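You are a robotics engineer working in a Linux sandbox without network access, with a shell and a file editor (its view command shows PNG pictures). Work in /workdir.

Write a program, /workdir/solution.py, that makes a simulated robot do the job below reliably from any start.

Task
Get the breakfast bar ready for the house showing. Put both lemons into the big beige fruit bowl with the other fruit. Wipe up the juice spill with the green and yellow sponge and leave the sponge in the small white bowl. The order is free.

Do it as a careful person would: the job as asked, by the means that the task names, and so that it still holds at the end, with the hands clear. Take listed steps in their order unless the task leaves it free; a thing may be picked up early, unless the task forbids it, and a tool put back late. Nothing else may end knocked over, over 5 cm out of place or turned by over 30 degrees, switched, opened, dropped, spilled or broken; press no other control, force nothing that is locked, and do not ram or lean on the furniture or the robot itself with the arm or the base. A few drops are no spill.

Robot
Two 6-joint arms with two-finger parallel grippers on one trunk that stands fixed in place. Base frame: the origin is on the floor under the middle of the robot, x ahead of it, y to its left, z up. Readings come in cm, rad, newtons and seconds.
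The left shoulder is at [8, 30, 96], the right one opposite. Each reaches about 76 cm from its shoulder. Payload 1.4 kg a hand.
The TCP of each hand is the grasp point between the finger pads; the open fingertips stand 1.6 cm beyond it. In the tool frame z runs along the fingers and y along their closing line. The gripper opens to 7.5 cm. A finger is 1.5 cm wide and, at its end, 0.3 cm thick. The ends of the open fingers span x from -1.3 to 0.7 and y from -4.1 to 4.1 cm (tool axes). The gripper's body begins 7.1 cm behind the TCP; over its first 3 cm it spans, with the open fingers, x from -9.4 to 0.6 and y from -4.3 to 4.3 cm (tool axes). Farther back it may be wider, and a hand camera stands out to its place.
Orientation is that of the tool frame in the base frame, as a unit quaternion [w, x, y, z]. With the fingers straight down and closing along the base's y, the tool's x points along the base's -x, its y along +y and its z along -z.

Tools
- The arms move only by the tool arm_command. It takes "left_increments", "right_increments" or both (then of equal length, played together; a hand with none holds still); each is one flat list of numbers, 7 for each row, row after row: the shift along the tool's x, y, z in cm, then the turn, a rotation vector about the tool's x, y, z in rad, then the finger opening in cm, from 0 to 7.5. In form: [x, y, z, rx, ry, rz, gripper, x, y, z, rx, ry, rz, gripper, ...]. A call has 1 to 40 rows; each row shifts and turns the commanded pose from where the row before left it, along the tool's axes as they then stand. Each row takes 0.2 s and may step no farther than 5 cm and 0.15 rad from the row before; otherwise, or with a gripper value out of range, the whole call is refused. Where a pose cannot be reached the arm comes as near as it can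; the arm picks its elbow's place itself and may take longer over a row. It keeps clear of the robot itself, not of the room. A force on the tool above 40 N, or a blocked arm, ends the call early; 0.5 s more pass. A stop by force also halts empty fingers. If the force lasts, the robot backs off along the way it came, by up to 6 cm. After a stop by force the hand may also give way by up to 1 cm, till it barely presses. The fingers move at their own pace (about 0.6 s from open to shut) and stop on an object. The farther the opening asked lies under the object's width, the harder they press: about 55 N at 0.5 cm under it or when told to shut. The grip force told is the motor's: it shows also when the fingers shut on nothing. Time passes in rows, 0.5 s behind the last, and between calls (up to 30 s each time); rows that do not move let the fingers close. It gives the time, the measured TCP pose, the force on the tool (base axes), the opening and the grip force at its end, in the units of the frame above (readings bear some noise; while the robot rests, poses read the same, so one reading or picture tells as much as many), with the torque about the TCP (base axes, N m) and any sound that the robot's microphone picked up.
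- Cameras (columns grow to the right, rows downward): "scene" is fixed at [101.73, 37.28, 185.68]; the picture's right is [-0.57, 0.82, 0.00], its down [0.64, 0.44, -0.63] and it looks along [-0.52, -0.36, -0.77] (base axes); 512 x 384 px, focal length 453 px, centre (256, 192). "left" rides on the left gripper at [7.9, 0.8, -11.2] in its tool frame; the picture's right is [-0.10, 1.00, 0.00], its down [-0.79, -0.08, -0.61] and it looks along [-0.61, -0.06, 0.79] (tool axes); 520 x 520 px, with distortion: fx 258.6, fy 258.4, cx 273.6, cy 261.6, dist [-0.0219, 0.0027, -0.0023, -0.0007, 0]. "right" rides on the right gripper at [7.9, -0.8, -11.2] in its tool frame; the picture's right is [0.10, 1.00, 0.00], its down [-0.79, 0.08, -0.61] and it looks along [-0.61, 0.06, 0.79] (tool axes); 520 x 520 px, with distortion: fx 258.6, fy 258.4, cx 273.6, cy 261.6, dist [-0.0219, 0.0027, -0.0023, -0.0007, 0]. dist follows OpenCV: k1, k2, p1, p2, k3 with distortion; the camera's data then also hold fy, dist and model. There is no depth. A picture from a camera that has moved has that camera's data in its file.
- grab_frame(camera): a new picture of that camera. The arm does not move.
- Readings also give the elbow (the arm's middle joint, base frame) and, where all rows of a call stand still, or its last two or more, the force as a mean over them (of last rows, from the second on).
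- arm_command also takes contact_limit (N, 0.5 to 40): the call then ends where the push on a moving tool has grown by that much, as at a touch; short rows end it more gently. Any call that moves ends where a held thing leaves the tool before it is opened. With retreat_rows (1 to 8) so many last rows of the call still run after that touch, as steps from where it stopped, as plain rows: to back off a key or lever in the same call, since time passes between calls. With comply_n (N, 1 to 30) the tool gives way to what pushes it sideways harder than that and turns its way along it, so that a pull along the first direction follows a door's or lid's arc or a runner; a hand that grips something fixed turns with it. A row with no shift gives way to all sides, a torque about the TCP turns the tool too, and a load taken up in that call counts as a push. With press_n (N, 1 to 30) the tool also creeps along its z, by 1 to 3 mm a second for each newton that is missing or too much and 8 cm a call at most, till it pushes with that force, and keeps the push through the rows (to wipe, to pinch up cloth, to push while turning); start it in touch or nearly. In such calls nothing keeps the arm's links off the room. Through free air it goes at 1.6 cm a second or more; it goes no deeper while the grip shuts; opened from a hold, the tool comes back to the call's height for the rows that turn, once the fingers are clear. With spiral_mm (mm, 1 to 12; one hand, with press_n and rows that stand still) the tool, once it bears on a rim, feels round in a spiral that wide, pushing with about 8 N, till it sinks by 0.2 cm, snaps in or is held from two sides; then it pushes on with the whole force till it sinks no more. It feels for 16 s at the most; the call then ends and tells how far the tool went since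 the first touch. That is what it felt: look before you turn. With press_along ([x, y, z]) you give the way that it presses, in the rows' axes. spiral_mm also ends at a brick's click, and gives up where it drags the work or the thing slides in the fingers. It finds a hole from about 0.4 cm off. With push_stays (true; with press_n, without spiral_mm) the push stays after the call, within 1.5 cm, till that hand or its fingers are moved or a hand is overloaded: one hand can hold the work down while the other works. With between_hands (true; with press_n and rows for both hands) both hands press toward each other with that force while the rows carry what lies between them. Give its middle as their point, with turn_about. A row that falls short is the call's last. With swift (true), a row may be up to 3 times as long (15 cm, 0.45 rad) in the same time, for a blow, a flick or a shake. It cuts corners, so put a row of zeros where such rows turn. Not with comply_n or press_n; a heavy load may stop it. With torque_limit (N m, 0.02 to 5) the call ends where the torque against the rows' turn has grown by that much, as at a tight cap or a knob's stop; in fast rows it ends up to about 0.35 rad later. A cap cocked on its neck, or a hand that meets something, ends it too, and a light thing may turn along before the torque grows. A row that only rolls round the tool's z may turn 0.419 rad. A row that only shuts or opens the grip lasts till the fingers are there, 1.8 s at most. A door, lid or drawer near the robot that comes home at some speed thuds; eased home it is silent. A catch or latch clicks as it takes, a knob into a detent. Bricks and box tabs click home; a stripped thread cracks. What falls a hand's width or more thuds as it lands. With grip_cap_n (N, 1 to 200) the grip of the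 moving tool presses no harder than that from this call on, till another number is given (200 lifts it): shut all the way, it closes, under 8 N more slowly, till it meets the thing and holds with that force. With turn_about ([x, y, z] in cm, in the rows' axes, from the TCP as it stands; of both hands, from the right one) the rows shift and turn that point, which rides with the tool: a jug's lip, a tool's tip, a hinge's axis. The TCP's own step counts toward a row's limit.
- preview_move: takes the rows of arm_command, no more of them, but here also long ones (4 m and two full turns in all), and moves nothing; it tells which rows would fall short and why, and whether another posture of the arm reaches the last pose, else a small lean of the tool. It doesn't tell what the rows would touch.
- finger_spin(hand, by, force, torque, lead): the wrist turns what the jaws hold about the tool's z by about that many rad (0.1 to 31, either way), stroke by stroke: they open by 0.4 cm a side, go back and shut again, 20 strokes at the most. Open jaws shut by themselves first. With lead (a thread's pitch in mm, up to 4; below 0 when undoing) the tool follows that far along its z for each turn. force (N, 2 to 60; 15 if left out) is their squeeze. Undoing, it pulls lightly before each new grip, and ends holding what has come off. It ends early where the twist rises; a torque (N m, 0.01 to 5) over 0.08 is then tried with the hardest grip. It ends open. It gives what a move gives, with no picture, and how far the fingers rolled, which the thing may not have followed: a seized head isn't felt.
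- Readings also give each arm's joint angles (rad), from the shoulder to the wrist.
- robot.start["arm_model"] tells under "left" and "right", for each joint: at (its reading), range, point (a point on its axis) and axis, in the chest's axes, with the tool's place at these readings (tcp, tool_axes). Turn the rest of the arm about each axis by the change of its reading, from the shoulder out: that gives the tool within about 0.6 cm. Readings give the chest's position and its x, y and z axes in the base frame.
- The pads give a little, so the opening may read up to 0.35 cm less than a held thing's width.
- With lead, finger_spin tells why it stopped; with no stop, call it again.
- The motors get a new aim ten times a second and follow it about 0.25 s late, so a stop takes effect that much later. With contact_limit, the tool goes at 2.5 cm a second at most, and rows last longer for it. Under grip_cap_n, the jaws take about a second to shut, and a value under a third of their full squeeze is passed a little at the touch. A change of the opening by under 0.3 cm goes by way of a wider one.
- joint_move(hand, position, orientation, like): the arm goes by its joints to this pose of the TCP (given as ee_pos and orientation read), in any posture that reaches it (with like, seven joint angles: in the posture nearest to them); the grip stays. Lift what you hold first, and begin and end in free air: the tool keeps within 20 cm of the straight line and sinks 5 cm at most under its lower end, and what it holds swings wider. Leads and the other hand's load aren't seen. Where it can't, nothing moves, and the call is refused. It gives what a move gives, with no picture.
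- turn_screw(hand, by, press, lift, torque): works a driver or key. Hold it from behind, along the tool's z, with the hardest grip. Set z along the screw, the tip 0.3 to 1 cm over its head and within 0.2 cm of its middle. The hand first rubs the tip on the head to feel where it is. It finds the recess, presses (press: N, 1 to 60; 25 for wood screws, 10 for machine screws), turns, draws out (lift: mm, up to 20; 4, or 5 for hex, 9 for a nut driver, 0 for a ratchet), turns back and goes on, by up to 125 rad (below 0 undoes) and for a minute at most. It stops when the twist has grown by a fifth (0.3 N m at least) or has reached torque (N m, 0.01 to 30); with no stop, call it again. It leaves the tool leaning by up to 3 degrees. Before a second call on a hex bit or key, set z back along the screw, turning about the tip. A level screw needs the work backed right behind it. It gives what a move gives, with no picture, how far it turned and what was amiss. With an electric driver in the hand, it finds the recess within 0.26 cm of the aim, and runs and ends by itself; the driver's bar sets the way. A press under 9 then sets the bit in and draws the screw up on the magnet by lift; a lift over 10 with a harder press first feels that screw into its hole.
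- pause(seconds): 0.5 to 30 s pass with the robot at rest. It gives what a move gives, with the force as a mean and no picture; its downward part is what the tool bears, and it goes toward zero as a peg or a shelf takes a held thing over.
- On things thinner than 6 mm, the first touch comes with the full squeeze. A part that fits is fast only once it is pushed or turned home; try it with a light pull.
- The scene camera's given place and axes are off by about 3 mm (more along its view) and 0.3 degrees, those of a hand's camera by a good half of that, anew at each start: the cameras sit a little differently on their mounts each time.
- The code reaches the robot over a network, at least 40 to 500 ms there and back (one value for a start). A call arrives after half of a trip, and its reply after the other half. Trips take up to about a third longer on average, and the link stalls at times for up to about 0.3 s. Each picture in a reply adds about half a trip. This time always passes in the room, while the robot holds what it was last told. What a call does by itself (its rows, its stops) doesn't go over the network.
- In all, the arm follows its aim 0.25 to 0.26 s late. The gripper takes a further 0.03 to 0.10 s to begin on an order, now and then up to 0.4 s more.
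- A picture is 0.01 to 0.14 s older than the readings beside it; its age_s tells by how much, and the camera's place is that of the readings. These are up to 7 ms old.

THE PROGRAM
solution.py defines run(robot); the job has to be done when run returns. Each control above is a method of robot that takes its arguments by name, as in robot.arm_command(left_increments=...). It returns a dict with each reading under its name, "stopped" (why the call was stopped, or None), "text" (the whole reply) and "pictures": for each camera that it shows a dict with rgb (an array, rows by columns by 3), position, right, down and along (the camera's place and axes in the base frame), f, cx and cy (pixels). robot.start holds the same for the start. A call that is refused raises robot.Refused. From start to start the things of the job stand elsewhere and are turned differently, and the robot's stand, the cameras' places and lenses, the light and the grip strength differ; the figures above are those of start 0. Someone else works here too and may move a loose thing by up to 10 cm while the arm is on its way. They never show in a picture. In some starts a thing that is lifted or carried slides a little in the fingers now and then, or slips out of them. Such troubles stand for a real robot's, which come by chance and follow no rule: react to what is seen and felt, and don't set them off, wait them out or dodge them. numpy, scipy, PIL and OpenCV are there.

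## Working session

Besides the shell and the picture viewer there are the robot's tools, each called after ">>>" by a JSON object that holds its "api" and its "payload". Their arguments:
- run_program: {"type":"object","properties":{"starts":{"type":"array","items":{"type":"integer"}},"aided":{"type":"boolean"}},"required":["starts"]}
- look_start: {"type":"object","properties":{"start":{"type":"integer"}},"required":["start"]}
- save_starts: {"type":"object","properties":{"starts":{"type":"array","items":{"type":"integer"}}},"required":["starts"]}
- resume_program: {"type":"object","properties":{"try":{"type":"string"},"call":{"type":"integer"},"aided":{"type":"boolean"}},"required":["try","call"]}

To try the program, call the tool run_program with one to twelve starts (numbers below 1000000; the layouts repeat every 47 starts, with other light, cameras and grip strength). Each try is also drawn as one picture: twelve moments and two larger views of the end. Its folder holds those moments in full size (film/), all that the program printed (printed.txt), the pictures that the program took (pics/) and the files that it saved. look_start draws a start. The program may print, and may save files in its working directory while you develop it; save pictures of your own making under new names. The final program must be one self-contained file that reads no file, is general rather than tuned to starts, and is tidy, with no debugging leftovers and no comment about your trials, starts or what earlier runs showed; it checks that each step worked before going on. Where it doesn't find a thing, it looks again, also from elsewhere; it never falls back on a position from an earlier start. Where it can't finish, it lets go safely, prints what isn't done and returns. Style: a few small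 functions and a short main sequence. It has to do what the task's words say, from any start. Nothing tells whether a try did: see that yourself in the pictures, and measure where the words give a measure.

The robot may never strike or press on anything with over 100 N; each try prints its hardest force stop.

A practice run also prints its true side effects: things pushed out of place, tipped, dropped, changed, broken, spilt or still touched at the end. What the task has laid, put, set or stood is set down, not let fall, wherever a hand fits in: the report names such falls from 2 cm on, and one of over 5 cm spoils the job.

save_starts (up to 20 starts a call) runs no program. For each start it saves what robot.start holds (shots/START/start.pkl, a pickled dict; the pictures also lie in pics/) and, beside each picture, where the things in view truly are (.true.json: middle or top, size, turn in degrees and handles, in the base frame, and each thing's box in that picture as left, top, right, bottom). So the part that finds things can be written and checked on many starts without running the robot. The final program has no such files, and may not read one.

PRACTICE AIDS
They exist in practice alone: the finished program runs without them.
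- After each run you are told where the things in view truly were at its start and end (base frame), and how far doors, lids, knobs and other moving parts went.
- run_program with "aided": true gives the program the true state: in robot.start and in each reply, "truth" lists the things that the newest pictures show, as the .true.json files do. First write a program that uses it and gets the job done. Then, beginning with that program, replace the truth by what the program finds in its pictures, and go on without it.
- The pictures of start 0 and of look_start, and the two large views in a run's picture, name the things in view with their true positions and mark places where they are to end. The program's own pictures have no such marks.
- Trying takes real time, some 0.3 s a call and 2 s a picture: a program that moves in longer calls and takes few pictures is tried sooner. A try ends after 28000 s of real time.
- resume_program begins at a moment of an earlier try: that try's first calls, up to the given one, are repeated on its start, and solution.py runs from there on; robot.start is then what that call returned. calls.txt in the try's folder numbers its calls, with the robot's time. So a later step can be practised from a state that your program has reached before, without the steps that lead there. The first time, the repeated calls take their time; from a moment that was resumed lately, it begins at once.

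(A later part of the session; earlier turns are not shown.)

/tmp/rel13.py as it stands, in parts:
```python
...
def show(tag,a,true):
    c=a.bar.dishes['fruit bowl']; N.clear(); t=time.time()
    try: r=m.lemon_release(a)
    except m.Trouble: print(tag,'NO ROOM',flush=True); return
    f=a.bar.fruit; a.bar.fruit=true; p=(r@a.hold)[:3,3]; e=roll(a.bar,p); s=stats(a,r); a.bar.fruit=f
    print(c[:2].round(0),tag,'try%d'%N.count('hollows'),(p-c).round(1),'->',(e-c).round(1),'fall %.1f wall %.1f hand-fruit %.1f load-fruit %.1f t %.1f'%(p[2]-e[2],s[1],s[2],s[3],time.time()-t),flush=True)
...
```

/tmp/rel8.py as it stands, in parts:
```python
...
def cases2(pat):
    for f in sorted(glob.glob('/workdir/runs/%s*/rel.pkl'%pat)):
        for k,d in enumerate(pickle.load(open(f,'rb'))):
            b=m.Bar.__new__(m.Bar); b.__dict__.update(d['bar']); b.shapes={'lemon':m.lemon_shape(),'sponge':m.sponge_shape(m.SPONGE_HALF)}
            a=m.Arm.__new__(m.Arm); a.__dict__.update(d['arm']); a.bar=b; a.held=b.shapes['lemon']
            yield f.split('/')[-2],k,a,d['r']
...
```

View /tmp/m.png

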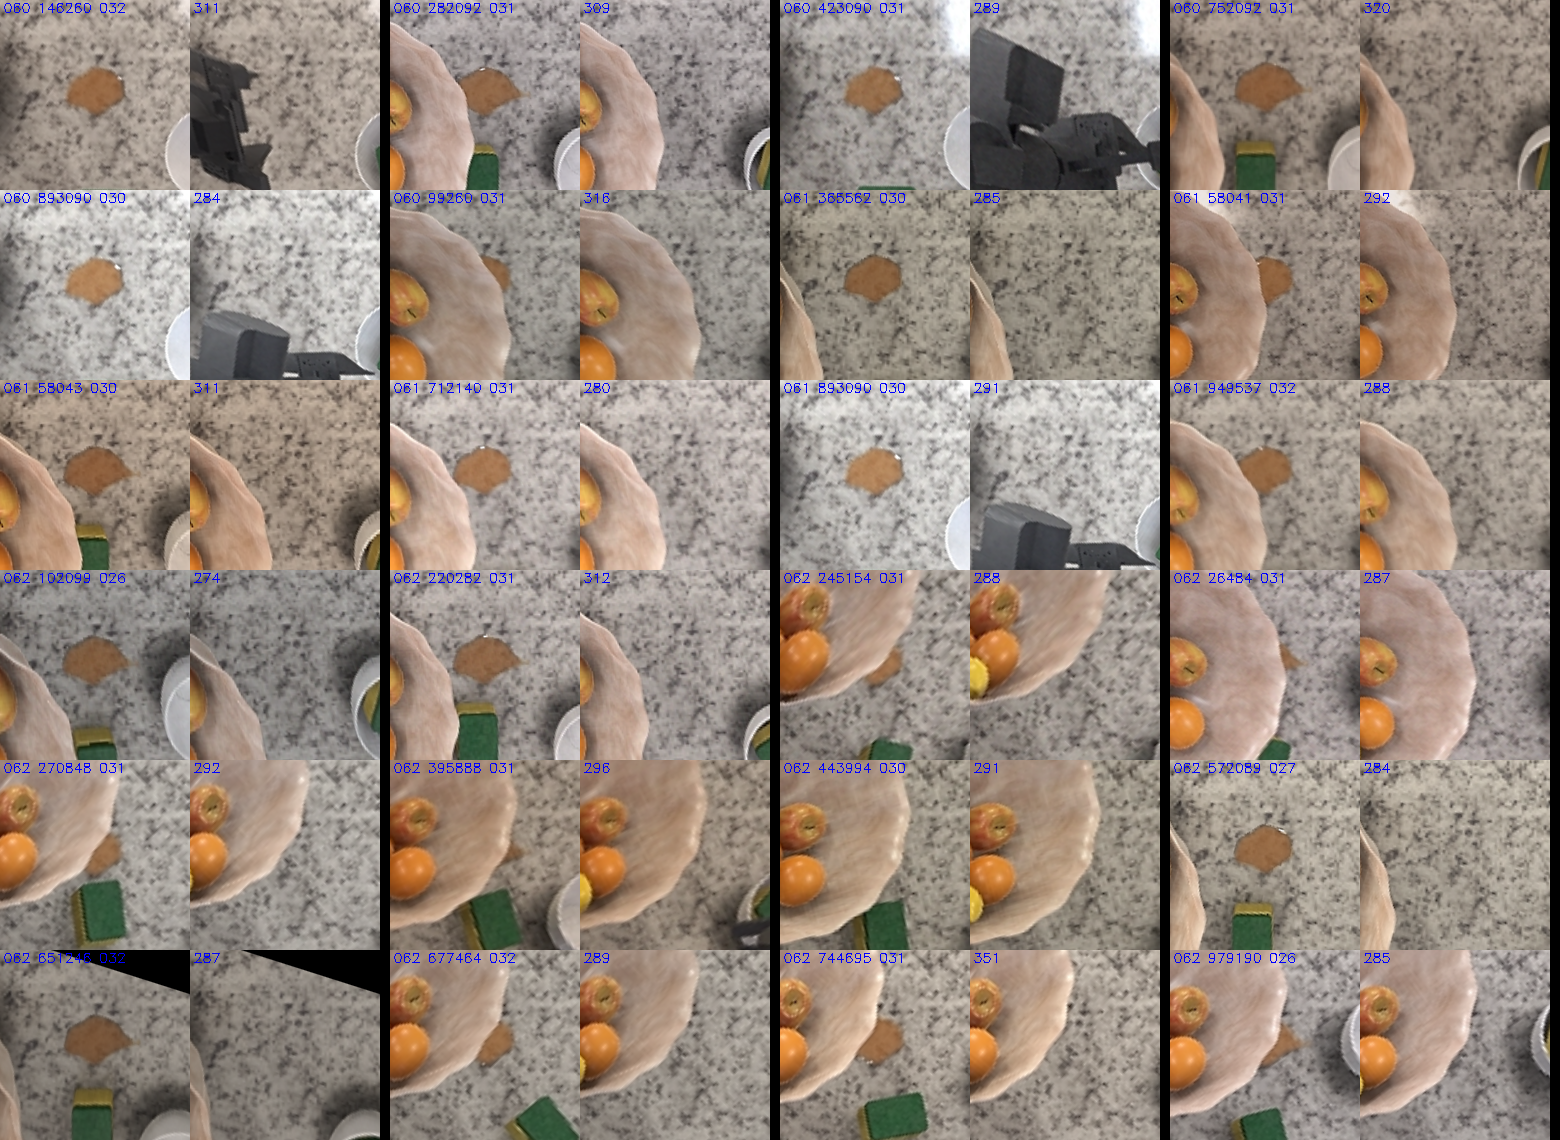

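```bash
cd /workdir; cat > /tmp/rel14.py <<'E'
import sys; sys.path.insert(0,'/tmp')
from rel13 import *
C=[c for c in cases2('0') if 64<c[2].bar.dishes['fruit bowl'][0]<70 and c[1]==1]
C.sort(key=lambda c:c[2].bar.dishes['fruit bowl'][1])
for run,k,a,r in C[int(sys.argv[1])::2]:
    c=a.bar.dishes['fruit bowl']
    show(run+' was '+str(((r@a.hold)[:3,3]-c).round(1))+' axis '+str((r@a.hold)[:3,0].round(2)),a,a.bar.fruit)
E
(OMP_NUM_THREADS=1 timeout 100 python /tmp/rel14.py 0 > /tmp/oa.txt &  OMP_NUM_THREADS=1 timeout 100 python /tmp/rel14.py 1 > /tmp/ob.txt; wait); cat /tmp/oa.txt /tmp/ob.txt; grep -n "grip_cap" runs/062_start245154/calls.txt | cut -c1-200; sed -n 140,150p runs/062_start245154/calls.txt | cut -c1-200; ls runs/062_start245154/pics/*left.png | xargs -n1 basename | cut -c1-3 | tr '\n' ' '
```

```text
[68. -4.] 053_start223974 was [-12.2  -2.   12.4] axis [ 0.87 -0.5   0.01] try1 [-6.2 12.6 16. ] -> [-7.2 12.2 14.8] fall 1.2 wall 0.7 hand-fruit 0.3 load-fruit 0.7 t 4.0
[68. -4.] 041_start223974 was [-12.2  -1.2  13.4] axis [ 0.94 -0.34  0.09] try1 [-12.   -1.8  13.1] -> [-12.3  -1.1  11.3] fall 1.8 wall 0.3 hand-fruit 0.1 load-fruit -0.3 t 3.2
[67. -4.] 042_start413329 was [-9.5  7.5 14. ] axis [ 0.94 -0.31  0.12] try1 [-9.2  7.3 13.4] -> [-10.3   7.4  11.8] fall 1.7 wall 0.4 hand-fruit 0.1 load-fruit -0.1 t 3.8
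[67.  1.] 053_start858804 was [-11.2  -6.4  15.5] axis [ 0.8  -0.59  0.13] try1 [-9.   7.6 12.7] -> [-9.7  7.7 11.3] fall 1.3 wall 0.4 hand-fruit 0.1 load-fruit -0.4 t 3.2
[67.  1.] 042_start466992 was [-10.5   6.4  13.5] axis [ 0.97 -0.25 -0.01] try1 [-9.7  7.  13.2] -> [-10.5   7.2  11.8] fall 1.4 wall 0.3 hand-fruit 0.1 load-fruit -0.1 t 2.9
[67.  1.] 053_start154772 was [-5.4 12.8 15.4] axis [ 0.74 -0.67 -0.06] try1 [-12.5  -2.   12.7] -> [-12.2  -1.3  11.1] fall 1.6 wall 0.6 hand-fruit 0.3 load-fruit -0.2 t 5.3
[65.  2.] 041_start734630 was [-11.8  -1.8  12.3] axis [ 0.96 -0.27  0.03] try1 [-11.5  -2.4  12.3] -> [-11.8  -1.7  10.7] fall 1.7 wall 0.3 hand-fruit -0.1 load-fruit -0.3 t 2.8
[67.  6.] 050_start32 was [-12.   -2.   12.2] axis [ 0.99 -0.11 -0.04] try1 [-12.3  -2.6  12.5] -> [-11.9  -1.9  10.8] fall 1.7 wall 0.7 hand-fruit 0.3 load-fruit -0.1 t 3.6
[66. 10.] 042_start283249 was [-11.8  -0.7  11.8] axis [ 1.    0.04 -0.08] try1 [-11.8  -1.5  12.3] -> [-11.8  -1.6  10.5] fall 1.8 wall 0.6 hand-fruit 0.3 load-fruit 0.5 t 3.8
[66. 12.] 041_start193411 was [-10.8   7.   13.7] axis [ 0.8  -0.6  -0.08] try1 [-10.2   6.8  13.2] -> [-10.8   6.9  12. ] fall 1.2 wall 0.6 hand-fruit 0.3 load-fruit -0.1 t 3.2
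[66. -4.] 053_start413329 was [-5.2 12.8 15.2] axis [ 0.74 -0.67  0.11] try1 [-5.2 12.8 15.2] -> [-6.2 12.4 14.1] fall 1.1 wall 0.4 hand-fruit 0.1 load-fruit 0.8 t 4.5
[67. -4.] 041_start413329 was [-12.   -1.2  13.2] axis [ 0.93 -0.35  0.08] try1 [-11.7  -1.5  12.9] -> [-12.1  -1.3  10.9] fall 2.0 wall 0.1 hand-fruit -0.2 load-fruit -0.3 t 3.5
[67.  0.] 053_start2021 was [-6.5 12.  15.9] axis [ 0.97 -0.25  0.07] try1 [-12.   -1.8  12.4] -> [-11.9  -1.4  10.7] fall 1.7 wall 0.2 hand-fruit -0.1 load-fruit -0.2 t 3.5
[67.  1.] 041_start154772 was [-12.5  -0.8  13. ] axis [ 0.96 -0.26  0.06] try1 [-12.2  -1.6  12.7] -> [-12.5  -0.8  11.4] fall 1.4 wall 0.4 hand-fruit 0.1 load-fruit -0.3 t 3.7
[67.  1.] 043_start154772 was [-12.8  -1.4  12.7] axis [ 0.96 -0.25 -0.12] try1 [-12.8  -1.2  13. ] -> [-12.4  -0.8  11.3] fall 1.7 wall 0.5 hand-fruit 0.1 load-fruit 0.1 t 3.0
[67.  2.] 041_start857963 was [-12.   -1.2  13. ] axis [ 0.96 -0.28 -0.06] try1 [-12.3  -1.8  12.4] -> [-11.9  -1.2  10.7] fall 1.6 wall 0.5 hand-fruit 0.2 load-fruit -0.3 t 4.7
[68.  2.] 050_start33 was [-13.   -1.6  13. ] axis [ 0.94 -0.34 -0.03] try1 [-12.8  -1.6  13. ] -> [-12.6  -0.8  11.9] fall 1.1 wall 0.4 hand-fruit -0.0 load-fruit -0.5 t 2.7
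[68.  6.] 050_start34 was [-12.2  -1.5  12.3] axis [ 0.99 -0.06 -0.09] try1 [-12.5  -2.   12.8] -> [-12.2  -1.6  11.1] fall 1.7 wall 0.5 hand-fruit 0.2 load-fruit -0.0 t 4.0
[67. 12.] 041_start85285 was [-12.   -1.2  12.4] axis [ 0.98 -0.13 -0.14] try1 [-12.3  -1.6  12.1] -> [-11.9  -1.3  10.7] fall 1.4 wall 0.6 hand-fruit 0.2 load-fruit -0.0 t 3.2
140 229.3 s arm_command
141 230.4 s pause
142 230.6 s grab_frame
143 231.9 s grab_frame
144 234.0 s arm_command
145 235.0 s arm_command
146 236.1 s arm_command
147 237.1 s arm_command
148 238.8 s pause
149 240.0 s arm_command
150 241.1 s arm_command
000 022 026 030 035 039 044 048 052 056 062 074 078 082 088 093 109 112 116 120 123 127 131 143 147 153 157 162 180 184 
```

```bash
cd /workdir; cmp solution.py runs/062_start26484/solution.py && echo "solution.py is the file that ran in the last batch"; python -m py_compile solution.py && echo compiles
```

```text
solution.py is the file that ran in the last batch
compiles
```

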